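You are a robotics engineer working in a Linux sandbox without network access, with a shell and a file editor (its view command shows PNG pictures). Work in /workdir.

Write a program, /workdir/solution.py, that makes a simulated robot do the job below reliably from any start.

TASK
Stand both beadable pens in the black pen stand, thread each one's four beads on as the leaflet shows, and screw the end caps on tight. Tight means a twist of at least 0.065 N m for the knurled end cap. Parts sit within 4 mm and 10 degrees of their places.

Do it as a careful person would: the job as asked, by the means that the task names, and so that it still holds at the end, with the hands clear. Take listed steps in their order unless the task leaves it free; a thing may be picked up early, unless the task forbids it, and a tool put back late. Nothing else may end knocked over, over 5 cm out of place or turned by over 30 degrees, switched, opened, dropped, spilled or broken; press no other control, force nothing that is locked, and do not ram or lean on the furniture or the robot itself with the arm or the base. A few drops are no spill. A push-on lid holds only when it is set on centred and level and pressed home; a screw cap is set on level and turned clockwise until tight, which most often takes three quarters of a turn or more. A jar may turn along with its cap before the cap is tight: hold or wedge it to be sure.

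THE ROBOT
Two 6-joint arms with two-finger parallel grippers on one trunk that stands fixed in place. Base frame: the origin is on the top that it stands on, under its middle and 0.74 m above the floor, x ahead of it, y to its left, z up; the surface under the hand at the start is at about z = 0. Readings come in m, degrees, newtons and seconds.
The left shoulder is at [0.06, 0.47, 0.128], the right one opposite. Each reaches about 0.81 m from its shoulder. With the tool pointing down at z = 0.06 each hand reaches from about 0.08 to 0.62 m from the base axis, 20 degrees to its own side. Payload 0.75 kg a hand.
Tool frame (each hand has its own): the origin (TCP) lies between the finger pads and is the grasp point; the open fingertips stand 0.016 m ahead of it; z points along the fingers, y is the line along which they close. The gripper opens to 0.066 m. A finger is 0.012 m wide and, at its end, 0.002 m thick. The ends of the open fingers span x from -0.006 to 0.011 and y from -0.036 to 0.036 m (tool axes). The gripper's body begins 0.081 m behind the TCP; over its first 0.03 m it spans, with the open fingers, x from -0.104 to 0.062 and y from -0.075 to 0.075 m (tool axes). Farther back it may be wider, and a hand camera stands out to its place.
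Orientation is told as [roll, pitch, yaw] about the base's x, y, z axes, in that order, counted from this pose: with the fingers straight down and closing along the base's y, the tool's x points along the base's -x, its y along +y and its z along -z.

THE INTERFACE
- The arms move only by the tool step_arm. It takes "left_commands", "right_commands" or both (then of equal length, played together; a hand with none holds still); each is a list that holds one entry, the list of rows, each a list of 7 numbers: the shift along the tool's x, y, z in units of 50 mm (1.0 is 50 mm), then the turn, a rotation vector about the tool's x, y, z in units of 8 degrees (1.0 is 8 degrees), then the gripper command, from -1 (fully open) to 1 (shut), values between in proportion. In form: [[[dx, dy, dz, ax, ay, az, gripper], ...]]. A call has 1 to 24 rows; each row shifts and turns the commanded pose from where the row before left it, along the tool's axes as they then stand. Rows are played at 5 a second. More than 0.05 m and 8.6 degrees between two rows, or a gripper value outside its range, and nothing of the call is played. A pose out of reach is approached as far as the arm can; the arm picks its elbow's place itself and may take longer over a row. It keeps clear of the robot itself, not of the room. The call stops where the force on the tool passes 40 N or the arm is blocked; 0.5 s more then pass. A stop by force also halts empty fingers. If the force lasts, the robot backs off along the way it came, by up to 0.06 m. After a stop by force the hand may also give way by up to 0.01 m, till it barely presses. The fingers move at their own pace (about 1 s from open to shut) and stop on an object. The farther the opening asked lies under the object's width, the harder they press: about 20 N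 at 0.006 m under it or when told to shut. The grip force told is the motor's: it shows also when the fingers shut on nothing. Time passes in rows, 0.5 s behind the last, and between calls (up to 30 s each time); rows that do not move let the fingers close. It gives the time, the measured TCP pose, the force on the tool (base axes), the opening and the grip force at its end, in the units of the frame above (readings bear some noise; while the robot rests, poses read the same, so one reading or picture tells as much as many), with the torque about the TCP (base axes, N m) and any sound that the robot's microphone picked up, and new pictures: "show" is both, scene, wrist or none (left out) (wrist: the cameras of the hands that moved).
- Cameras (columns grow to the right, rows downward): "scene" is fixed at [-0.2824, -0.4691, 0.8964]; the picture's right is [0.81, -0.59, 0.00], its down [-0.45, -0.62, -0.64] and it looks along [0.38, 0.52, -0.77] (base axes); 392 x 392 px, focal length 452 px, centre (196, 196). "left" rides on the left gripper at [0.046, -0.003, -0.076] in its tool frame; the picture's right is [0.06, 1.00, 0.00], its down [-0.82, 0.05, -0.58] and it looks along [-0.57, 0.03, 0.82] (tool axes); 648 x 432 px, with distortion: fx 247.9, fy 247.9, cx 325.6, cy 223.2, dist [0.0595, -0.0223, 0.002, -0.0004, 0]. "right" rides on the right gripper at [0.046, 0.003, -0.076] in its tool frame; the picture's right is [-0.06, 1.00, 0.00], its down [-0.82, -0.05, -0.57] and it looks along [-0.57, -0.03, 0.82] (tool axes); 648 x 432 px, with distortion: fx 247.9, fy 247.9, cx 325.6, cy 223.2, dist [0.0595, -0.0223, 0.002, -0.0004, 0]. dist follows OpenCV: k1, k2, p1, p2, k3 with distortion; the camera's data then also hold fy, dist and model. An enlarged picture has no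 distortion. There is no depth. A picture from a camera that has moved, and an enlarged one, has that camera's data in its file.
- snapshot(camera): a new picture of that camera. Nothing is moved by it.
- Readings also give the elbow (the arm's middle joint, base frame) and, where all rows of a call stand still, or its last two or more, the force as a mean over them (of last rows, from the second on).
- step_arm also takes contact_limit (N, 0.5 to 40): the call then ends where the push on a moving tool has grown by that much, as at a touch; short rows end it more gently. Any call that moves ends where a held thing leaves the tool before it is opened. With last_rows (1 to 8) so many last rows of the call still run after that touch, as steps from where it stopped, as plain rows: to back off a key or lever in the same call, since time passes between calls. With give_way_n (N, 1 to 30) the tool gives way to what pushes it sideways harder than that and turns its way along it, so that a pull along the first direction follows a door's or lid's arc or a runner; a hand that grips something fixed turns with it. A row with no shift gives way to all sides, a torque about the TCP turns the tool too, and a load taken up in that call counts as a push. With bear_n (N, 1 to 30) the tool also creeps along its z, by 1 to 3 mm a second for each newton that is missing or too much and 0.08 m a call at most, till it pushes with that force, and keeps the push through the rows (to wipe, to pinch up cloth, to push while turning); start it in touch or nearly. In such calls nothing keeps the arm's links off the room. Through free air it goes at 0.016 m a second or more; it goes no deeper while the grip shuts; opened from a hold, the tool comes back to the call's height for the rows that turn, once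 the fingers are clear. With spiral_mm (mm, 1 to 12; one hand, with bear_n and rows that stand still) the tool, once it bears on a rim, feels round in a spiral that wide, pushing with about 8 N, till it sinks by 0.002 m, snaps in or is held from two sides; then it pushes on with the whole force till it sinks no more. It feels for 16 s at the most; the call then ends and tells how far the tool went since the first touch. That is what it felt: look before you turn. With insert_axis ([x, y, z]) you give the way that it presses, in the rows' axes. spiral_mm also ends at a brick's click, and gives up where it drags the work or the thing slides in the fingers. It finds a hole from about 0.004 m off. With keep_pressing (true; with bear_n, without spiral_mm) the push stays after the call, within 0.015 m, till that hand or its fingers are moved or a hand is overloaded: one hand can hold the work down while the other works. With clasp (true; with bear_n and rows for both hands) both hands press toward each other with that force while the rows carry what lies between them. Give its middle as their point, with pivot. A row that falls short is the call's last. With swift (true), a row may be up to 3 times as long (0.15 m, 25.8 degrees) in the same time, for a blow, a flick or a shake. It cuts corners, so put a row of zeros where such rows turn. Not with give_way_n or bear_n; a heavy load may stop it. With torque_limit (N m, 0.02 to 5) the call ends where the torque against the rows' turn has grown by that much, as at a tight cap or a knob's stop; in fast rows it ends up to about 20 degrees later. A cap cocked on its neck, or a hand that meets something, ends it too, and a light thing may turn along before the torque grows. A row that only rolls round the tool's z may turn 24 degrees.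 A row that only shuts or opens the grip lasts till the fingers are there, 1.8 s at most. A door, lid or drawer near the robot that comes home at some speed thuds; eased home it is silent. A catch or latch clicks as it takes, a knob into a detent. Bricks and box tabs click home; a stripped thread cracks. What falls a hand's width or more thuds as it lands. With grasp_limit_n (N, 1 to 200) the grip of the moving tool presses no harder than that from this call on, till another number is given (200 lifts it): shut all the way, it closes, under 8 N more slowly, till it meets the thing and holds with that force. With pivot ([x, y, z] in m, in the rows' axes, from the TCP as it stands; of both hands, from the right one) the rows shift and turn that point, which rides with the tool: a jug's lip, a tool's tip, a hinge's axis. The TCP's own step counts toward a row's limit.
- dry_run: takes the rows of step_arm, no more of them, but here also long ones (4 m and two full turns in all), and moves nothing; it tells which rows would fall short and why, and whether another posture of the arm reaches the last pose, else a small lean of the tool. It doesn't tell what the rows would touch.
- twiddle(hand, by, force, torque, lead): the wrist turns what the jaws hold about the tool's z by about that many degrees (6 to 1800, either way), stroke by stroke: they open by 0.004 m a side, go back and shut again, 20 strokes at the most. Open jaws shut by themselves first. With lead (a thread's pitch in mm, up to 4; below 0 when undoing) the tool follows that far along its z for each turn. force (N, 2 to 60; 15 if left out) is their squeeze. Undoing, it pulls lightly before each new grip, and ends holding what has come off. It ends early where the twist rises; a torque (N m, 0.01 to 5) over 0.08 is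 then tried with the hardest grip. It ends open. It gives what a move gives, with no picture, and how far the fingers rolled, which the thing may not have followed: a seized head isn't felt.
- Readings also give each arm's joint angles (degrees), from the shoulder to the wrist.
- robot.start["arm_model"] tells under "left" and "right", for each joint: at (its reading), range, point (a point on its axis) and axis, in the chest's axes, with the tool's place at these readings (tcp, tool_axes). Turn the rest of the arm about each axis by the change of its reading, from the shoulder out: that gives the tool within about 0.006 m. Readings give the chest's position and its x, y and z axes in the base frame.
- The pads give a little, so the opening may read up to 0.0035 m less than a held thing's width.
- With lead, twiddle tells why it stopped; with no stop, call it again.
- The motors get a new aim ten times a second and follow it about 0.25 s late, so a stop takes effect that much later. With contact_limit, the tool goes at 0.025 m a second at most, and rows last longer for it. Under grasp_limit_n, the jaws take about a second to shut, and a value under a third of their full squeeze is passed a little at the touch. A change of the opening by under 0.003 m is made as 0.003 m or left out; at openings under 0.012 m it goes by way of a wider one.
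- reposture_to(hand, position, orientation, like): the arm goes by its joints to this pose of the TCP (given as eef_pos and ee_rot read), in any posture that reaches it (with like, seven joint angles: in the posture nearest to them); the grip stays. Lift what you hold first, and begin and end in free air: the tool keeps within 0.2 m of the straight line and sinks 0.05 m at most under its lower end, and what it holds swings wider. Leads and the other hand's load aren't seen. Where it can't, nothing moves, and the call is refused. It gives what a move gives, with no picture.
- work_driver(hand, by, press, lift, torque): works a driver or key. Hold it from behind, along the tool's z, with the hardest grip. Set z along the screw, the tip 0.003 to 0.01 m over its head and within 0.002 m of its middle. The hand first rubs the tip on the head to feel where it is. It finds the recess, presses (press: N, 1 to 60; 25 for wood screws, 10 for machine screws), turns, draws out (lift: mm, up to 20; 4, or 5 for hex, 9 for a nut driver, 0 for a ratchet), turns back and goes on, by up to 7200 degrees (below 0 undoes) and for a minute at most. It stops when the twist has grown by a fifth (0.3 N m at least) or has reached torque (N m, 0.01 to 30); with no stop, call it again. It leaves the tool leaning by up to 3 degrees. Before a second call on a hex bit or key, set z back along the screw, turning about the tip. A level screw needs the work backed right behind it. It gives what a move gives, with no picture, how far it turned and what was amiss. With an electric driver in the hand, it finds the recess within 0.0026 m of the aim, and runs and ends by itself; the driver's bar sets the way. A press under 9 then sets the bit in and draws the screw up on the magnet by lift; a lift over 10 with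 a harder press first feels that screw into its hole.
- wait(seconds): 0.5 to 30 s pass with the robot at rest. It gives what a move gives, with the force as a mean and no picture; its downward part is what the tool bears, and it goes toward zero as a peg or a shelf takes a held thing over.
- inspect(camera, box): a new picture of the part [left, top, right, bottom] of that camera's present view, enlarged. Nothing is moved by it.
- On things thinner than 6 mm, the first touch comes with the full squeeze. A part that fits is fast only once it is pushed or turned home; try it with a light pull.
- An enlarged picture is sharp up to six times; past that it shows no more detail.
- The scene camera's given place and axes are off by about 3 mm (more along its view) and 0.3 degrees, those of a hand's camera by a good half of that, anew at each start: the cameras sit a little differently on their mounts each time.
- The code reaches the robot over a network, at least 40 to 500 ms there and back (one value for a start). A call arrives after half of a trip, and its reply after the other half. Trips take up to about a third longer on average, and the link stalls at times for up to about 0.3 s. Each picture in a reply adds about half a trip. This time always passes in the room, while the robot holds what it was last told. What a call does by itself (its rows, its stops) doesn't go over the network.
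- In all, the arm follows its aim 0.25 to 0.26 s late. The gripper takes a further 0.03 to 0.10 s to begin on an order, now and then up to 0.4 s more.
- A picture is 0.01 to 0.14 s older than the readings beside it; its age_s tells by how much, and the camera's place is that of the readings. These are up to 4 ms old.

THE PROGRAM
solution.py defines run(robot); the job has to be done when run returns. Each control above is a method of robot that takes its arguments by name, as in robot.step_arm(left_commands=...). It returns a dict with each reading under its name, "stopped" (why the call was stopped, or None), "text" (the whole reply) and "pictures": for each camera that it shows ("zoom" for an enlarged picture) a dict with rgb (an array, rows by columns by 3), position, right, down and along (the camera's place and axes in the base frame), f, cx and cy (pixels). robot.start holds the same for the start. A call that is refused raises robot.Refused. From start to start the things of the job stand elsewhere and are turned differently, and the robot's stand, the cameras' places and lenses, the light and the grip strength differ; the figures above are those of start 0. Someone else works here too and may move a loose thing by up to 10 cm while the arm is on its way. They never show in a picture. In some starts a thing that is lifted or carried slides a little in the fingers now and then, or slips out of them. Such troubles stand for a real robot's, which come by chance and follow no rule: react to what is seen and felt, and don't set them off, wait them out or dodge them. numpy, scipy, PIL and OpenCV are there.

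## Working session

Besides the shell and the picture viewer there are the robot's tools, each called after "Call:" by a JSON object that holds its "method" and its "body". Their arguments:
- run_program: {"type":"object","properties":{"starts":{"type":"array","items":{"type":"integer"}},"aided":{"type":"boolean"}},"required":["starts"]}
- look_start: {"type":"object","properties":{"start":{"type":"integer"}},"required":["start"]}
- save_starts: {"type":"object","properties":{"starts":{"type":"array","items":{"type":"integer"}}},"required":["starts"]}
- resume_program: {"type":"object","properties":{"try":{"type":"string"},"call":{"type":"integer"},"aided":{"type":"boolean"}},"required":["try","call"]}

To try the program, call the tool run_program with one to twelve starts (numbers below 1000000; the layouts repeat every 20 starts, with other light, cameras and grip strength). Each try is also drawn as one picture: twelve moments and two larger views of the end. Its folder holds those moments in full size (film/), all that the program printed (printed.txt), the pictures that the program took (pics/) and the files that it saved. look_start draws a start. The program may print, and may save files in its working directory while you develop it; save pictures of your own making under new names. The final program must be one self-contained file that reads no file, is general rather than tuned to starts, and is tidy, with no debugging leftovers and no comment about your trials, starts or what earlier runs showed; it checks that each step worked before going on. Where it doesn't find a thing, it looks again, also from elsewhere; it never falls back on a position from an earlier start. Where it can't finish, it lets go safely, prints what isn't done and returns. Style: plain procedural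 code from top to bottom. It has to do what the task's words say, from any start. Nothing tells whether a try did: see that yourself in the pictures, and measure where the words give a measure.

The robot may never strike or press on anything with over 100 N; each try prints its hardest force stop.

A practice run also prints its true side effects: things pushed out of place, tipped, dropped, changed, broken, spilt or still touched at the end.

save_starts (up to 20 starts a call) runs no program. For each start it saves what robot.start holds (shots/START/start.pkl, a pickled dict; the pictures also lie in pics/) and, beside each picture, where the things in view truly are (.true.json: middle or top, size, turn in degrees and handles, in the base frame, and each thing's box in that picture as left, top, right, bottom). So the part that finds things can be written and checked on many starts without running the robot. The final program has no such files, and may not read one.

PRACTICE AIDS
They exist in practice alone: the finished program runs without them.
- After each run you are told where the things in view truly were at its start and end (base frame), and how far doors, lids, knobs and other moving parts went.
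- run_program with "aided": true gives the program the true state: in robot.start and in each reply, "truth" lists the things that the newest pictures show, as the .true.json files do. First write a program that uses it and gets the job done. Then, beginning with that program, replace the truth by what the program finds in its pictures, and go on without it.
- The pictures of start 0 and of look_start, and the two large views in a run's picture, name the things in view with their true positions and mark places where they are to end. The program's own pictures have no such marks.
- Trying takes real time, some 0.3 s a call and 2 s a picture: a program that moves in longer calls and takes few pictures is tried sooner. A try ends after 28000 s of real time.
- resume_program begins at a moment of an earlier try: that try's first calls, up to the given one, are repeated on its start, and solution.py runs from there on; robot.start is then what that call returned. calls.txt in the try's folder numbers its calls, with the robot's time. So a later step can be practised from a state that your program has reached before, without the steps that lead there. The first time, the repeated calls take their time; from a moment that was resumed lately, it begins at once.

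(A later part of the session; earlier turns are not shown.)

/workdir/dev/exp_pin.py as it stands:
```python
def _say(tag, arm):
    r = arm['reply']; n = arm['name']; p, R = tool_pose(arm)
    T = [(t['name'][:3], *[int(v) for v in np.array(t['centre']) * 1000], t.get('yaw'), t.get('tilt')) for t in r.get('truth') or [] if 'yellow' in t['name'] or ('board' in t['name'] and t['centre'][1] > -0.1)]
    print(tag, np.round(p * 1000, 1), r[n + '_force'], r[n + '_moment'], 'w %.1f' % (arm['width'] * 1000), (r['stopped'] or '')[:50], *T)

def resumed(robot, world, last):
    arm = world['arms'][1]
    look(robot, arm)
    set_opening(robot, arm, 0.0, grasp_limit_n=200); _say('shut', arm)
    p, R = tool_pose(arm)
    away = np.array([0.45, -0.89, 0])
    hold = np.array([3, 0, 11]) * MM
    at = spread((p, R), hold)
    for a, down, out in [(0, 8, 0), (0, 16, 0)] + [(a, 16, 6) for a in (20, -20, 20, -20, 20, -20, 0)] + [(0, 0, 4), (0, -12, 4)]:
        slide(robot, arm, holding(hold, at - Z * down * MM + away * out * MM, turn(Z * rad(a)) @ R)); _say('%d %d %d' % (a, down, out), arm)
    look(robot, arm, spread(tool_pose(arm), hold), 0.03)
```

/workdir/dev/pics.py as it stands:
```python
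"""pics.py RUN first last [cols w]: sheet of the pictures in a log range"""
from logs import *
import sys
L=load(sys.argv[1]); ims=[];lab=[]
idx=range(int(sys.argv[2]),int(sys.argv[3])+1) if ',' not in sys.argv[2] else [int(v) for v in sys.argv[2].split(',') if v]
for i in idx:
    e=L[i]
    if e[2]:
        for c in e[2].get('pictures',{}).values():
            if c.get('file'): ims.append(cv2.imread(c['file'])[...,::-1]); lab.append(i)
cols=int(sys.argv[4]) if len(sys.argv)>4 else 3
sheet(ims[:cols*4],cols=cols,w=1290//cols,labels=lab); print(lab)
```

```bash
cd /workdir/dev; python3 show.py 039_start1010 404 520 2>&1 | cut -c1-220 | head -70; python3 pics.py 039_start1010 404 470 4 2>&1 | head -5
```

```text
404 c208 t349 step yellow teal
405 c208 t349    way 3 4
407 c209 t354    way 3 4
410 c211 t358 examine yellow (190.3 102.1 13.0) {'cap': -5, 'faceted': 33, 'spacer': -2}
412 c212 t358 board left moved (-0.5 1.9 -0.4) turned [-0.1  0.2 -0. ] share 1.00 score 1.00
413 c212 t358 examined yellow (191.3 102.5 14.1) t0/az-90 hole 1.00
414 c212 t358 grasp yellow cost 0.59 right (191.1 103.5 25.5) yaw105 p-10 open 32
415 c212 t358    way 3 4
418 c214 t365    way 3 4
422 c217 t372 sight yellow moved (-0.9 2.4 -0.7) t0/az-90->t3/az-163 score 178 share 0.86 yellow
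424 c218 t374    trim (-0.7 1.3 2.7) F-0.2
425 c218 t374    trim (-1.2 3.3 -9.1) F-0.2
427 c219 t375    trim (-0.6 -0.7 0.4) F0.6
429 c220 t377 closed yellow False w17.0 (2.7 -0.5 8.4) lean-10 skew3
431 c221 t377 board left moved (-1.2 1.9 -0.8) turned [-0.6  0.3  0.3] share 0.95 score 1.00
434 c223 t379 board left moved (0.3 -0.1 -0.7) turned [-0.3 -0.8  1.5] share 0.30 score 1.00
435 c223 t379 lift (189.4 106.8 -0.4) None
439 c226 t385    way 3 4
442 c228 t392    way 3 4
445 c230 t396 board left moved (-6.8 -1.8 -0.3) turned [ 0.1  0.1 11.5] share 0.94 score 0.73
447 c231 t396 spot (243.3 145.5) gold -22
449 c232 t396 spot (299.3 120.5) cap 26
451 c233 t396 spot (279.3 82.5) silver -25
453 c234 t396 spot (96.3 185.5) silver -15
455 c235 t396 spot (259.3 179.5) cap -24
457 c236 t396 spot (230.3 153.5) silver -25
459 c237 t396 spot (234.3 132.5) cap -24
461 c238 t396 spot (125.3 50.5) cap -17
462 c238 t396    way 3 4
465 c240 t408 examine yellow (190.4 104.9 13.4) {'cap': -10, 'faceted': 34, 'spacer': -1}
467 c241 t408 board left moved (-0.3 0.2 -0.4) turned [-0.1  0.1 -0. ] share 0.94 score 1.00
468 c241 t408 examined yellow (189.7 102.0 14.3) t0/az-90 hole 1.00
469 c241 t408 grasp yellow cost 0.67 right (193.1 98.6 24.6) yaw-45 p10 open 32
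470 c241 t408    way 3 4
473 c243 t414    way 3 4
477 c246 t422 sight yellow moved (1.0 -0.0 -1.1) t0/az-90->t3/az-168 score 109 share 0.90 yellow
479 c247 t424    trim (0.3 3.2 4.6) F0.4
481 c248 t425    trim (0.4 -0.6 -1.6) F0.3
482 c248 t425    trim (-1.1 0.8 -13.4) F0.3
484 c249 t427    trim (-0.1 -0.3 0.7) F1.2
486 c250 t429 closed yellow False w17.0 (2.6 0.6 8.8) lean12 skew-3
488 c251 t429 board left moved (-1.3 -2.6 -3.1) turned [-0.1  0.1 -0.2] share 0.94 score 1.00
491 c253 t431 board left moved (-2.0 0.7 0.2) turned [-0.2  0.1 -0.4] share 0.10 score 1.00
492 c253 t431 lift (189.2 99.4 -3.0) None
496 c256 t437    way 3 4
499 c258 t444    way 3 4
502 c260 t448 board left moved (7.4 -2.7 -0.3) turned [  0.1   0.  -12.5] share 0.95 score 0.78
504 c261 t448 spot (249.7 128.0) gold -26
506 c262 t448 spot (238.7 117.0) silver -11
508 c263 t448 spot (238.7 139.0) silver -30
510 c264 t448 spot (273.7 197.0) silver -24
512 c265 t448 spot (271.7 58.0) silver -18
514 c266 t448 spot (113.7 61.0) silver -16
516 c267 t448 spot (273.7 161.0) silver -27
518 c268 t448 spot (116.7 199.0) cap -20
520 c269 t448 spot (287.7 104.0) cap -19
cpu 58 pictures 125
[409, 411, 421, 430, 433, 444, 446, 448, 450, 452, 454, 456, 458, 460, 464, 466]
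```

View /workdir/tmp/m.png

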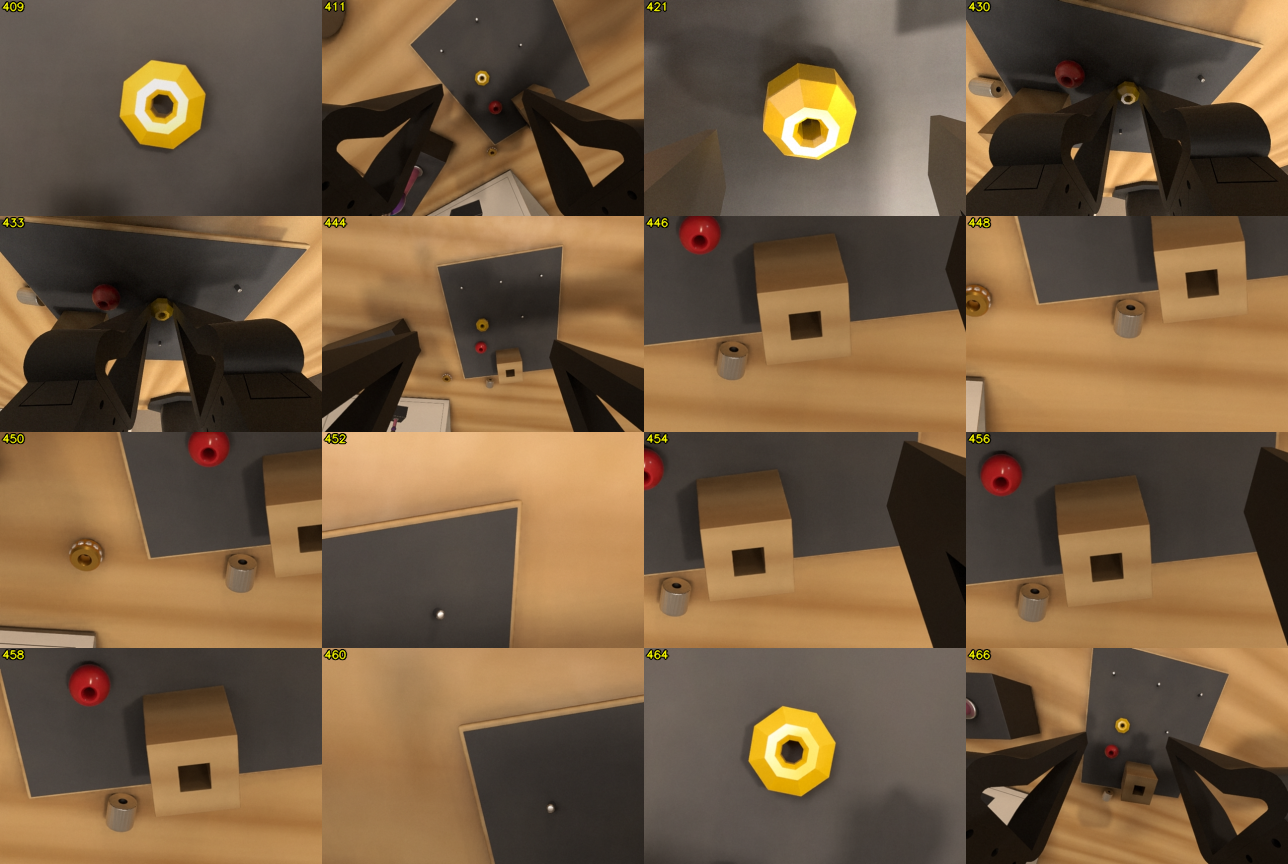

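```bash
cd /workdir/runs; for r in 027 028 029 030 031 032 033 034 035 036; do echo "== $r"; cat ${r}_start10/printed.txt 2>/dev/null | cut -c1-190 | awk 'NR<=5 || NR%3==0' | head -14; done
```

```text
== 027
Not done: the job stopped at the step 'yellow' for the teal pen.
== 028
shut [186.9 102.5  24.6] roll -134 [0.9, 1.1, 3.2] [-0.04, -0.01, 0.07] w 16.5  ('yellow', array([193., 105.,  13.]), -161.0, 3) ('bead b', array([202., 137.,  25.]), -93.0, 0)
roll 20 [187.  102.2  24.6] roll -115 [0.3, -0.2, 1.8] [-0.09, 0.0, 0.18] w 16.2  ('yellow', array([193., 104.,  13.]), 176.0, 2) ('bead b', array([211., 132.,  25.]), -107.0, 0)
roll -20 [188.1 102.2  24.6] roll -133 [0.7, 0.6, 5.2] [-0.07, -0.09, -0.2] w 16.2  ('yellow', array([194., 104.,  13.]), -170.0, 3) ('bead b', array([208., 134.,  25.]), -102.0, 0)
roll -20 [188.7 102.7  24.7] roll -153 [0.9, -0.3, 4.0] [0.11, -0.06, -0.03] w 16.2  ('yellow', array([193., 106.,  13.]), -151.0, 3) ('bead b', array([204., 135.,  25.]), -101.0, 0)
roll 20 [187.5 102.6  24.7] roll -134 [0.6, -0.7, 0.6] [-0.01, 0.03, -0.03] w 16.2  ('yellow', array([193., 105.,  13.]), -168.0, 1) ('bead b', array([212., 130.,  25.]), -118.0, 0)
lift [187.3 101.8  26.4] roll -134 [-0.4, 1.5, -0.5] [0.02, -0.06, -0.07] w 16.2  ('yellow', array([193., 104.,  15.]), -168.0, 2) ('bead b', array([213., 129.,  26.]), -118.0, 1)
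roll -20 [187.9 103.   29.4] roll -154 [-0.1, -1.9, -1.6] [0.05, -0.02, -0.01] w 16.5  ('yellow', array([192., 106.,  18.]), -150.0, 6) ('bead b', array([203., 136.,  28.]), -100.0, 2)
roll 20 [187.4 102.8  33. ] roll -116 [0.1, -0.6, -2.7] [-0.06, 0.01, -0.06] w 16.2  ('yellow', array([193., 104.,  21.]), 174.0, 4) ('bead b', array([220., 121.,  32.]), -136.0, 5)
roll 20 [188.2 103.6  35. ] roll -136 [1.1, 1.5, -1.9] [-0.02, 0.05, 0.01] w 16.2  ('yellow', array([193., 106.,  23.]), -167.0, 4) ('bead b', array([213., 131.,  33.]), -117.0, 4)
roll -20 [187.9 105.5  40.4] roll -136 [0.9, 2.1, -1.3] [-0.05, 0.06, -0.06] w 16.2  ('yellow', array([193., 108.,  28.]), -167.0, 5) ('bead b', array([213., 132.,  38.]), -117.0, 6)
lift [188.2 104.8  41.2] roll -137 [0.4, 1.5, -2.4] [-0.02, -0.01, -0.06] w 16.2  ('yellow', array([193., 107.,  29.]), -166.0, 7) ('bead b', array([212., 132.,  38.]), -116.0, 7)
roll -20 [188.2 105.3  45.1] roll -157 [0.3, -1.4, -1.7] [0.04, -0.05, -0.03] w 16.2  ('yellow', array([192., 108.,  32.]), -148.0, 13) ('bead b', array([204., 138.,  40.]), -98.0, 7)
roll 20 [188.  106.2  50.7] roll -119 [-0.4, -1.3, -1.6] [0.01, -0.04, 0.0] w 16.2  ('yellow', array([193., 108.,  38.]), 176.0, 11) ('bead b', array([221., 124.,  46.]), -134.0, 14)
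roll 20 [188.4 107.6  52.9] roll -139 [-0.4, 2.7, -2.0] [-0.01, -0.1, 0.05] w 16.2  ('yellow', array([193., 110.,  39.]), -165.0, 13) ('bead b', array([214., 134.,  47.]), -115.0, 15)
== 029
down [187.3 103.8  23.2] [-0.8, -1.1, 3.8] [-0.07, 0.01, 0.01] w 26.7  ('yel', 193, 105, 13, -161.0, 3) ('bea', 202, 137, 25, -93.0, 0)
down [187.1 104.2  23. ] [1.0, 2.4, 5.9] [-0.14, -0.01, -0.02] w 26.7  ('yel', 193, 105, 13, -160.0, 3) ('bea', 202, 137, 25, -93.0, 0)
shut [188.2 104.3  23.4] [-0.7, 2.6, 5.2] [-0.06, -0.03, 0.04] w 16.2  ('yel', 193, 106, 13, -161.0, 3) ('bea', 202, 138, 25, -93.0, 0)
tilt 0 [188.1 104.5  23.5] [-0.6, -1.6, 7.7] [-0.14, -0.05, 0.03] w 16.5  ('yel', 193, 106, 13, -161.0, 3) ('bea', 202, 138, 25, -93.0, 0)
tilt 6 [189.6 103.9  24. ] [0.7, 5.0, 1.0] [-0.17, -0.14, -0.04] w 16.2  ('yel', 194, 107, 13, -163.0, 2) ('bea', 203, 138, 25, -94.0, 0)
tilt 12 [190.7 103.   25. ] [0.5, 3.2, 1.3] [-0.07, -0.08, 0.02] w 16.5  ('yel', 194, 106, 13, -163.0, 3) ('bea', 203, 138, 25, -95.0, 0)
tilt 30 [192.1  99.1  26.6] [2.7, 5.0, 1.8] [-0.27, -0.06, 0.13] w 16.5  ('yel', 192, 106, 14, -165.0, 3) ('bea', 204, 137, 25, -97.0, 0)
== 030
shut [187.3 103.1  24.5] [-0.5, 1.1, 4.2] [-0.03, -0.02, 0.01] w 16.2  ('yel', 193, 105, 13, -161.0, 3) ('bea', 202, 137, 25, -93.0, 0)
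0 8 0 [187.7 104.9  24.3] [-1.5, -3.4, 9.2] [-0.04, 0.02, 0.09] w 16.2  ('yel', 193, 107, 13, -162.0, 3) ('bea', 202, 139, 25, -94.0, 0)
0 16 0 [188.1 106.6  23.5] [-1.3, -3.6, 17.1] [-0.08, -0.04, 0.09] w 16.2  ('yel', 194, 109, 13, -162.0, 3) ('bea', 203, 141, 25, -94.0, 0)
20 16 6 [189.6 103.6  23.5] [-0.6, 6.0, 5.0] [0.02, -0.01, -0.1] w 15.9  ('yel', 194, 108, 13, -148.0, 2) ('bea', 202, 139, 25, -93.0, 0)
-20 16 6 [187.1 104.4  23.5] [-2.1, -6.0, 11.6] [-0.02, -0.01, 0.1] w 15.9  ('yel', 193, 105, 13, 176.0, 3) ('bea', 207, 136, 25, -96.0, 0)
20 16 6 [192.8 102.4  23.3] [1.4, 5.5, 5.2] [0.03, -0.04, -0.06] w 15.9  ('yel', 197, 107, 13, -150.0, 1) ('bea', 207, 137, 25, -96.0, 0)
-20 16 6 [190.4 103.1  23.3] [0.1, -4.5, 10.7] [-0.18, 0.12, 0.12] w 16.5  ('yel', 196, 104, 13, 173.0, 3) ('bea', 212, 133, 25, -102.0, 0)
0 -12 4 [187.4  98.2  34. ] [-0.1, -0.8, -2.9] [-0.05, 0.05, 0.02] w 15.9  ('yel', 192, 100, 24, -169.0, 2) ('bea', 206, 130, 34, -102.0, 2)
== 031
shut [187.3 103.1  24.5] [-0.5, 1.1, 4.2] [-0.03, -0.02, 0.01] w 16.2 L [0.5, -0.4, -0.2]  ('yel', 193, 105, 13, -161.0, 3) ('bea', 202, 137, 25, -93.0, 0)
[0.19 0.11 0.01] (array([0.21, 0.15, 0.02]), array([[ 0.31,  0.87, -0.37],
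       [ 0.56, -0.48, -0.67],
       [-0.77,  0.  , -0.64]]))
None
press -5 [213.4 153.1  23.9] [1.3, 0.7, 0.5] [0.01, 0.02, -0.03] w 0.0 L [1.3, 0.7, 0.5]  ('yel', 193, 106, 13, -161.0, 3) ('bea', 202, 137, 25, -93.0, 0)
stroke 0 [183.2 101.8  27.4] [0.7, -2.8, -10.3] [-0.02, -0.27, 0.14] w 16.5 L [-2.8, -0.6, 23.3]  ('yel', 190, 102, 13, 172.0, 4) ('bea', 202, 134, 25, -93.0, 0)
== 032
shut [187.3 103.1  24.5] [-0.5, 1.1, 4.2] [-0.03, -0.02, 0.01] w 16.2 L [0.5, -0.4, -0.2]  ('yel', 193, 105, 13, -161.0, 3) ('bea', 202, 137, 25, -93.0, 0)
[0.19 0.11 0.01] (array([0.21, 0.15, 0.02]), array([[ 0.31,  0.87, -0.37],
       [ 0.56, -0.48, -0.67],
       [-0.77,  0.  , -0.64]]))
None
press -5 [213.8 153.   23.4] [1.4, 0.6, 0.4] [0.01, 0.02, -0.03] w 0.0 L [1.4, 0.6, 0.4]  ('yel', 193, 106, 13, -161.0, 3) ('bea', 202, 137, 25, -93.0, 0)
stroke 0 [182.3 102.4  24.9] [-1.2, -0.2, -1.4] [0.27, -0.05, 0.16] w 16.5 L [-0.9, 0.6, 23.3]  ('yel', 189, 103, 13, 171.0, 1) ('bea', 202, 135, 25, -93.0, 0)
stroke 3 [190.9  95.3  26.5] [0.6, 9.2, -0.8] [0.05, 0.05, -0.03] w 15.9 L [-1.3, 0.3, 23.2]  ('yel', 195, 99, 13, -146.0, 1) ('bea', 203, 129, 25, -92.0, 0)
stroke 6 [190.   89.2  27.1] [-0.1, -2.5, -0.4] [0.19, 0.35, 0.06] w 16.5 L [-1.2, -0.1, 21.3]  ('yel', 195, 89, 13, 170.0, 5) ('bea', 206, 121, 25, -91.0, 0)
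== 033
shut [187.3 103.1  24.5] [-0.5, 1.1, 4.2] [-0.03, -0.02, 0.01] w 16.2 L [0.5, -0.4, -0.2]  ('yel', 193, 105, 13, -161.0, 3) ('bea', 202, 137, 25, -93.0, 0)
[0.19 0.11 0.01] (array([0.14, 0.17, 0.02]), array([[-0.59,  0.41,  0.7 ],
       [ 0.27,  0.91, -0.32],
       [-0.77,  0.  , -0.64]]))
None
press -5 [137.5 167.3  23.9] [0.4, -0.2, 1.8] [0.01, -0.03, 0.02] w 0.0 L [0.4, -0.2, 1.8]  ('yel', 193, 106, 13, -161.0, 3) ('bea', 202, 137, 25, -93.0, 0)
press 18 [141.1 155.9  21.5] [0.6, 1.2, 37.0] [-0.14, -0.16, 0.0] w 0.0 L [0.6, 1.2, 37.0]  ('yel', 193, 106, 13, -161.0, 3) ('bea', 202, 137, 25, -93.0, 0)
stroke 2 [177.3  93.5  26.5] [-3.8, 6.2, -3.6] [0.23, 0.11, 0.24] w 15.9 L [-0.2, -2.3, 38.2]  ('yel', 187, 95, 13, 176.0, 3) ('bea', 200, 127, 25, -96.0, 0)
== 034
pressed [204.4  90.3  23.6] [-0.4, -3.8, -0.2] [0.01, -0.02, 0.01] w 0.0 L [0.6, 0.1, 0.0] stopped in row 6 (right hand): the held thing left ('yel', 190, 90, 13, -143.0, 1) ('bea', 200, 119
lifted [205.   95.1  52.6] [-0.3, 0.5, -1.6] [0.02, -0.03, -0.06] w 0.0 L [1.2, 0.7, 0.9]  ('yel', 190, 90, 13, -138.0, 1) ('bea', 200, 119, 25, -98.0, 0)
== 035
Not done: the job stopped at the step 'yellow' for the teal pen.
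== 036
shut [187.  102.9  24.6] [-0.1, 0.4, 3.7] 0.03 w 16.2 L 0.6  ('yel', 193.0, 105.0, 13.0, -161.0, 3) ('bea', 202.0, 137.0, 25.0, -93.0, 0)
press -25 [214.  153.1  42.8] [-1.3, 0.0, 0.9] 0.01 w 0.0 L 0.9  ('yel', 193.0, 106.0, 13.0, -161.0, 3) ('bea', 202.0, 137.0, 25.0, -93.0, 0)
press -5 [213.5 153.4  23.4] [0.5, -0.6, 0.9] -0.03 w 0.0 L 0.9  ('yel', 193.0, 106.0, 13.0, -161.0, 3) ('bea', 202.0, 137.0, 25.0, -93.0, 0)
press 5 [214.6 149.5  22.6] [-1.2, 3.4, 16.0] 0.12 w 0.0 L 16.0  ('yel', 193.0, 106.0, 13.0, -161.0, 3) ('bea', 202.0, 137.0, 25.0, -93.0, 0)
press 9 [214.7 149.1  22.4] [-2.9, 8.4, 23.7] 0.27 w 0.0 L 23.7  ('yel', 193.0, 106.0, 13.0, -161.0, 3) ('bea', 202.0, 137.0, 25.0, -93.0, 0)
cycle 0 [187.1 102.9  28.9] [-1.1, -3.1, -1.5] -0.01 w 15.9 L 20.6  ('yel', 191.0, 104.0, 13.0, -167.0, 2) ('bea', 202.0, 136.0, 25.0, -94.0, 0)
```

```bash
cd /workdir/dev; for f in exp_pin.py exp_pin2.py exp_pin3.py exp_pin4.py; do echo "== $f"; sed -n '/def resumed/,$p' $f | cut -c1-200; done; cat resume.py
```

```text
== exp_pin.py
def resumed(robot, world, last):
    arm = world['arms'][1]
    look(robot, arm)
    set_opening(robot, arm, 0.0, grasp_limit_n=200); _say('shut', arm)
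    p, R = tool_pose(arm)
    away = np.array([0.45, -0.89, 0])
    hold = np.array([3, 0, 11]) * MM
    at = spread((p, R), hold)
    for a, down, out in [(0, 8, 0), (0, 16, 0)] + [(a, 16, 6) for a in (20, -20, 20, -20, 20, -20, 0)] + [(0, 0, 4), (0, -12, 4)]:
        slide(robot, arm, holding(hold, at - Z * down * MM + away * out * MM, turn(Z * rad(a)) @ R)); _say('%d %d %d' % (a, down, out), arm)
    look(robot, arm, spread(tool_pose(arm), hold), 0.03)
== exp_pin2.py
def resumed(robot, world, last):
    helper, arm = world['arms']
    look(robot, arm)
    set_opening(robot, arm, 0.0, grasp_limit_n=200); _say('shut', arm)
    start = tool_pose(arm)
    board = world['boards']['left']
    pin = min((box[0] for box in pins(world)), key=lambda pin: norm(pin - spread(start, Z * 0.011)))
    pivot = spread(inverse(start), pin)
    twisted = [holding(pivot, pin, turn(Z * rad(a)) @ start[1]) for a in (-22, 22)]
    world['busy'] = [(ball[:3], np.eye(3), np.zeros(3), ball[3]) for pose in twisted for ball in arm_balls(arm, joints_for(arm, pose), hand_balls(arm['width']))[0]]
    pose = pressing_pose(world, helper, board, pin)
    print(pin, pose)
    set_opening(robot, helper, 0.0)
    print(travel(robot, world, helper, shifted(pose, Z * 0.025)))
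    for depth in (-5, 5, 12, 20, 28):
        slide(robot, helper, shifted(pose, -Z * depth * MM)); _say('press %d' % depth, helper)
        if push_on(helper) > 16: break
    robot.snapshot(camera='scene')
    for k in range(30):
        slide(robot, arm, shifted(twisted[k % 2], Z * 0.016)); 
        if k % 3 == 0: arm['reply']['truth'] = robot.inspect(camera='right', box=[100, 100, 500, 400]).get('truth')
        _say('stroke %d' % k, arm)
        if tool_pose(arm)[0][2] > start[0][2] + 0.011: break
    look(robot, arm, spread(tool_pose(arm), Z * 0.011), 0.03)
    robot.snapshot(camera='scene')
== exp_pin3.py
def resumed(robot, world, last):
    helper, arm = world['arms']
    look(robot, arm)
    set_opening(robot, arm, 0.0, grasp_limit_n=200); _say('shut', arm)
    start = tool_pose(arm)
    board = world['boards']['left']
    pin = min((box[0] for box in pins(world)), key=lambda pin: norm(pin - spread(start, Z * 0.011)))
    pivot = spread(inverse(start), pin)
    twisted = [holding(pivot, pin, turn(Z * rad(a)) @ start[1]) for a in (-22, 22)]
    world['busy'] = [(ball[:3], np.eye(3), np.zeros(3), ball[3]) for pose in twisted for ball in arm_balls(arm, joints_for(arm, pose), hand_balls(arm['width']))[0]]
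    pose = pressing_pose(world, helper, board, pin)
    print(pin, pose)
    set_opening(robot, helper, 0.0)
    print(travel(robot, world, helper, shifted(pose, Z * 0.025)))
    for depth in (-5, 5, 12, 20, 28):
        slide(robot, helper, shifted(pose, -Z * depth * MM)); _say('press %d' % depth, helper)
        if push_on(helper) > 16: break
    for k in range(14):
        slide(robot, arm, shifted(twisted[k % 2], start[1][:, 1] * (0.008 + 0.002 * k) + Z * 0.002))
        arm['reply']['truth'] = robot.inspect(camera='right', box=[200, 100, 450, 260]).get('truth')
        _say('stroke %d' % k, arm)
        if arm['reply']['stopped'] or (tool_pose(arm)[0] - start[0]) @ start[1][:, 1] > 0.018: break
    look(robot, arm, spread(tool_pose(arm), Z * 0.011), 0.03)
== exp_pin4.py
def resumed(robot, world, last):
    helper, arm = world['arms']
    look(robot, arm)
    set_opening(robot, arm, 0.0, grasp_limit_n=200); _say('shut', arm)
    start = tool_pose(arm)
    board = world['boards']['left']
    pin = min((box[0] for box in pins(world)), key=lambda pin: norm(pin - spread(start, Z * 0.011)))
    pivot = spread(inverse(start), pin)
    twisted = [holding(pivot, pin, turn(Z * rad(a)) @ start[1]) for a in (-22, 22)]
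    world['busy'] = [(ball[:3], np.eye(3), np.zeros(3), ball[3]) for pose in twisted for ball in arm_balls(arm, joints_for(arm, pose), hand_balls(arm['width']))[0]]
    pose = pressing_pose(world, helper, board, pin)
    print(pin, pose)
    set_opening(robot, helper, 0.0)
    print(travel(robot, world, helper, shifted(pose, Z * 0.025)))
    for depth in (-5, 5, 12, 18):
        slide(robot, helper, shifted(pose, -Z * depth * MM)); _say('press %d' % depth, helper)
    way = np.array([0.5, -0.86, 0])
    for k in range(12):
        pull = min(0.008 * (k + 1), 0.032)
        if k < 4: slide(robot, helper, shifted(pose, -Z * 0.018 - way * pull * 0.7))
        slide(robot, arm, shifted(twisted[k % 2], way * pull))
        arm['reply']['truth'] = robot.inspect(camera='right', box=[200, 100, 450, 260]).get('truth')
        _say('stroke %d' % k, arm)
        if arm['reply']['stopped'] or (tool_pose(arm)[0] - start[0]) @ start[1][:, 1] > 0.018: break
    look(robot, arm, spread(tool_pose(arm), Z * 0.011), 0.03)
"""resume.py RUN INDEX EXP: builds a solution.py that goes on after log entry INDEX (from the last snapshot, arms brought up to date) with EXP's resumed(robot, world, last_note)"""
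from lib import *
import sys, base64, zlib, glob, re
run_,index,exp=sys.argv[1],int(sys.argv[2]),sys.argv[3]
L=load(run_)
k=max(i for i,e in enumerate(L) if e[0]=='state' and i<=index)
world=pickle.loads(L[k][1])
for e in L[k:index+1]:
    if e[2] and 'left_eef_pos' in e[2]:
        for arm in world['arms']:
            rows=e[1].get(arm['name']+'_commands')
            if rows:
                take_readings(arm,e[2]); pose=pose_at(arm['drawn'],arm['aim'])
                for r in rows[0]: pose=compose(pose,(np.array(r[:3])*0.05,turn(rad(8*np.array(r[3:6])))))
                arm['aim']=arm['q'] if e[2]['stopped'] else joints_for(arm['drawn'],pose); arm['grip']=r[6]
total=sum(1 for l in open('/workdir/runs/'+run_+'/calls.txt') if re.match(r'\d+ ',l))
calls=total-sum(1 for e in L[index+1:] if e[2])
start=dict(L[0][2]); start.pop('truth',None)
blob=base64.b64encode(zlib.compress(pickle.dumps((pickle.dumps(world),start,L[k+1][1])))).decode()
src=''.join(open(f).read() for f in sorted(glob.glob('src/*.py')))
src+='\n\n'+open(exp).read()+'''

def run(robot):
    import base64, zlib, pickle
    state, start, last = pickle.loads(zlib.decompress(base64.b64decode("%s")))
    for c in start["pictures"].values(): c["rgb"] = np.zeros((432, 648, 3), np.uint8)
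    robot.start = start
    _LOG[0] = ("start", {}, _strip(start), 0.0)
    world = pickle.loads(state)
    note("world", world)
    note("step", "resumed")
    resumed(robot, world, last)
'''%blob+open('harness.py').read()
open('../solution.py','w').write(src)
print('resume try',run_,'call',calls,L[k+1][1][:3],[e[2]['clock'] for e in L[:index+1] if e[2] and 'clock' in e[2]][-1])
```

```bash
cd /workdir/dev; cat lint.py; cat src/*.py | awk '{n=length($0)} n>120{a++} n>125{b++} n>130{c++} n>135{d++} END{print a,b,c,d}'; grep -n 'note(' src/*.py | wc -l; cat ed.py
```

```text
import ast,sys,builtins,symtable
src=open(sys.argv[1]).read(); top=symtable.symtable(src,'s','exec'); g={s.get_name() for s in top.get_symbols() if s.is_assigned() or s.is_imported() or s.is_namespace()}|set(dir(builtins))
used=set()
def walk(t):
    for s in t.get_symbols():
        if s.is_global() and s.is_referenced():
            used.add(s.get_name())
            if s.get_name() not in g: print('undefined',s.get_name(),'in',t.get_name())
    for c in t.get_children(): walk(c)
walk(top)
print('unused',sorted(n for n in g-used-set(dir(builtins)) if n!='run'), 'lines',src.count('\n'))
50 24 13 1
23
def sub(f,a,b,n=1):
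    s=open('/workdir/dev/src/'+f).read(); assert s.count(a)>=1,(f,a); assert n!=1 or s.count(a)==1,(f,a,s.count(a)); open('/workdir/dev/src/'+f,'w').write(s.replace(a,b))
def cut(f,name,new=''):
    """replace a whole top-level function"""
    import re
    s=open('/workdir/dev/src/'+f).read(); m=re.search(r'^def %s\(.*?(?=^\S|\Z)'%name,s[:],re.S|re.M)
    start=m.start(); m2=re.compile(r'\n\n\n(?=\S)|\n*\Z').search(s,start)
    s=s[:start]+new.strip('\n')+s[m2.start():] if new else s[:start-3]+s[m2.start():]
    open('/workdir/dev/src/'+f,'w').write(s)
```

```bash
cd /workdir/dev; cp -r src src_v7; awk 'length($0)>120 {print FILENAME":"FNR": "$0}' src/*.py | sed 's#src/##'
```

```text
10_core.py:92:     arm = {**drawn, "drawn": drawn, "name": name, "side": side, "lead": np.zeros((2, 6)), "grip": -1.0, "load": None, "parked": False,
10_core.py:186:     """The aim that brings the joints, each turning its way, to rest at q: it leads by what gravity and friction take."""
20_vision.py:18:     return [np.array([low[k - 1], low[k], high[k], high[k - 1]]) for low, high in zip(rings, rings[1:]) for k in range(len(low))]
20_vision.py:43:     "round": [lathe([(9 * np.cos(a), 9 * np.sin(a)) for a in np.linspace(-1.095, 1.095, 13)], (4.5, 3.45), (4.5, 3.45))],
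20_vision.py:51:                                                      np.stack([ring(7, -5.5, 14), ring(7, 5.5, 14), ring(1, 0, 14)], 1)])}]
20_vision.py:180:     slope = sum(sample(image, line + across + k * aside) - sample(image, line - across + k * aside) for k in (-1.5, 0, 1.5))
20_vision.py:222:             step = np.linalg.solve(information + prior, rows.T @ (weights * misses) - prior @ change_between(guess, pose))
20_vision.py:268: AXES = np.array([[np.sin(tilt) * np.cos(way), np.sin(tilt) * np.sin(way), np.cos(tilt)] for tilt in rad(np.arange(0, 91, 6))
20_vision.py:273:     """The way of the edges at each pixel, as a complex number of twice their normal's angle; short where they are weak."""
20_vision.py:282:     patch = {"camera": (p, turn_between(R[:, 2], unit(point - p)) @ R), "f": PATCH_SCALE * norm(point - p), "centre": PATCH_HALF}
20_vision.py:289:     patch["ways"] = np.stack([cv2.GaussianBlur(part.astype(np.float32), (0, 0), 0.6) for part in (ways.real, ways.imag)])
20_vision.py:324:     slants, ways = np.round(deg(np.arccos(np.clip(axes @ R[:, 2], -1, 1))) / 4) * 4, np.arctan2(axes @ R[:, 1], axes @ R[:, 0])
30_plan.py:6:                      [[50, 0, -83, 22], [-42, 0, -120, 29], [-80, 0, -127, 40], [0, 0, -145, 48], [0, 0, -195, 50]]) * MM
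30_plan.py:17:     fingers = [np.c_[x, side * (opening / 2 + 0.05 * back + r), 16 * MM - back, r + 0.04 * back] for x in across for side in (-1, 1)]
30_plan.py:29:     return np.vstack([balls, moved_balls(load["in_hand"], PEN_BALLS if load["form"] == "pen" else np.array([[0, 0, 0, 9 * MM]]))])
30_plan.py:50:     boxes = [box_on(TABLE, [0, 0, 10], [0, 0, 40], 58), box_on((X * 0.02, turn(Y * rad(-18))), [0, 0, 300], [0, 0, 600], 34)]
30_plan.py:58:     return boxes + [box_on(face, [0, 0, 142], [0, 430, 284], 6), box_on(world["leaflet"], [150, 0, 135], [100, 430, 270])]
30_plan.py:106:     return min(gaps(np.vstack([hand, limbs]), boxes).min(), (norm(hand[:, :3] - upper_arm[:, None]) - hand[:, 3]).min() - 0.09)
30_plan.py:186:             if clearance(arm, q, balls, boxes) + slack < min(0.02, *(gap + 0.06 * np.abs(q - at).max() for at, gap in ends)):
40_calibrate.py:8: ARM_DOUBT = np.r_[rad([0.8, 0.5, 0.8, 2.5, 2.5, 3]), np.array([7, 3, 3]) * MM, rad([0.5, 0.5, 0.001, 0.25, 0.25, 0.001])]
40_calibrate.py:81:     guess, score = find_rectangle(views, (0.06, 0.42), 0, workplace(world) + X * 0.25, (0.36, 0.3), rad(np.arange(-30, 31, 2)), True)
40_calibrate.py:83:         world["leaflet"] = fit(views, LEAFLET, shifted(guess, guess[1] @ X * -0.03), [0.01, 0.02, MM, 0.003, 0.003, 0.05], 12 * MM)[0]
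40_calibrate.py:90:     if go_and_face(robot, world, arm, board[0], distance, lambda way, q: -norm((taken - q) * [2, 1.5, 1.5, 1.5, 1.5, 0.5]).min()):
50_find.py:5: COLOURS = [("red", 0.65, 0.17), ("green", 0.24, 0.5), ("blue", 0.18, 0.27), ("purple", 0.36, 0.2), ("yellow", 0.51, 0.38),
50_find.py:7: METALS = {("spacer", "yellow"): "gold", ("spacer", "white"): "silver", ("cap", "yellow"): "cap", ("cap", "white"): "cap"}
50_find.py:58:         body = lathe([(0.96 * r, h) for r, h in FACETED], (5.2,)) if part["form"] == "faceted" else SHAPES[part["form"]][0]
50_find.py:112:         spots += [(score, spot) for score, spot in zip(scores[peaks], grid[peaks]) if abs(floor_under(world, spot) - level) < 0.02]
50_find.py:172:         return 4 * (1 - abs(way @ part["pose"][1][:, 2])) + sum(3 * max(1 - norm(way - other) / 0.6, 0) for other in ways)
50_find.py:182:         totals = {form: scores + (totals[form] - axis_odds(form) if form in totals else 0) for form, (scores, _) in weighed.items()}
50_find.py:193:         rivals = [totals[other] for other in totals if other != form] + [totals[form][np.abs(AXES @ AXES[best]) < np.cos(rad(30))]]
50_find.py:195:         plain = form in ("round", "faceted") or len(ways) > 1 and (form == "spacer" or abs(mouth @ R[:, 2]) > 0.2 + 0.25 * wanted)
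50_find.py:209:     """Places to survey, and from which side: round a point, on the boards, all over the table, then from other sides."""
50_find.py:213:     points = [near * [1, 1, 0]] + [point for group in (boards, grid) for point in sorted(group, key=lambda point: norm(point - near))]
50_find.py:215:     return [(point, leans[(k + side) % 4]) for side, some in enumerate((points[:9], points, points)) for k, point in enumerate(some)]
50_find.py:240:     found, share, _ = fit([view], shape_of(part), guess, [2 * MM] * 3 + [rad(3.5 if held and not is_cap else 1)] * 3, 0.8 * MM)
50_find.py:255:     found = seek(views, shape_of(pen), guesses, (7, 7, 2) if pen["sunk"] else (5, 5, 5), [1.5 * MM] * 3 + [rad(1.5 + lean / 6)] * 3)
50_find.py:346:             pose, share = max((fit(views, shape_of(pen), compose(pose, level_pose(0, 0, 0, roll)), [MM] * 3 + [0.05] * 3, 1.2 * MM)[:2]
60_handle.py:7: WIDTHS = {"round": (0.012, 0.0183), "faceted": (0.011, 0.0185), "spacer": (0.004, 0.0154), "cap": (0.01, 0.015), "pen": (0.008, 0.0125)}
60_handle.py:54:         balls = np.unique(np.vstack([hand_balls(width) for width in (opening, 0.022, WIDTHS[thing["form"]][1])]), axis=0)
60_handle.py:57:             cost = extra + higher / 4 + 4 * max(1 - gaps(moved_balls(at, balls), stacked(pins(world))).min() / 0.005, 0) ** 2
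60_handle.py:65:     """The easiest way to take a thing and get on with it: how awkward it is, and the arm, the tool's pose and the opening."""
60_handle.py:199:     """Level, free places by the boards that this arm and the one by the pen both reach, with how poor each is, best first."""
60_handle.py:203:     level = np.all([floor_under(world, spots + step) == spots[:, 2] for step in ring(size, 0, 12)], 0) & (spots[:, 2] < 0.02)
60_handle.py:207:     costs += 20 * np.maximum(0.1 - gaps(balls, stacked(fixtures(world))).min(1), 0) + 2 * norm(spots - tool_pose(arm)[0])
60_handle.py:213:             chosen.append((costs[k] + 2 * sum(norm(spots[k] - other) < 0.04 for other in arm["load"]["places"]), spots[k]))
60_handle.py:221:     for R in (tool_turn(yaw, pitch) for yaw in YAWS for pitch in [*PITCHES, np.clip(lean_and_skew(in_hand)[0], -50, 40)]):
70_mount.py:45:         cost = (lean / 45) ** 2 + 0.2 * (q[5] ** 2 + q[3] ** 2) + 5 * norm((poses[-1][0] - arm["base"][0])[:2]) ** 2 - 0.6
70_mount.py:75:     R = min((seat[1] @ turn(Z * k * np.pi / 2) @ pen["in_hand"][1].T for k in range(4)), key=lambda other: norm(turn_of(other @ R.T)))
70_mount.py:114:     heights = [ROD_TIP + depth * MM for depth in (3.5, -3.5, -11) if ROD_TIP + depth * MM > last - half + 2 * MM] + [last - half]
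80_run.py:6: STEPS = [("blue", "teal"), ("purple", "pink"), ("yellow", "teal"), ("gold", "pink"), ("silver", "teal"), ("white", "pink"),
```

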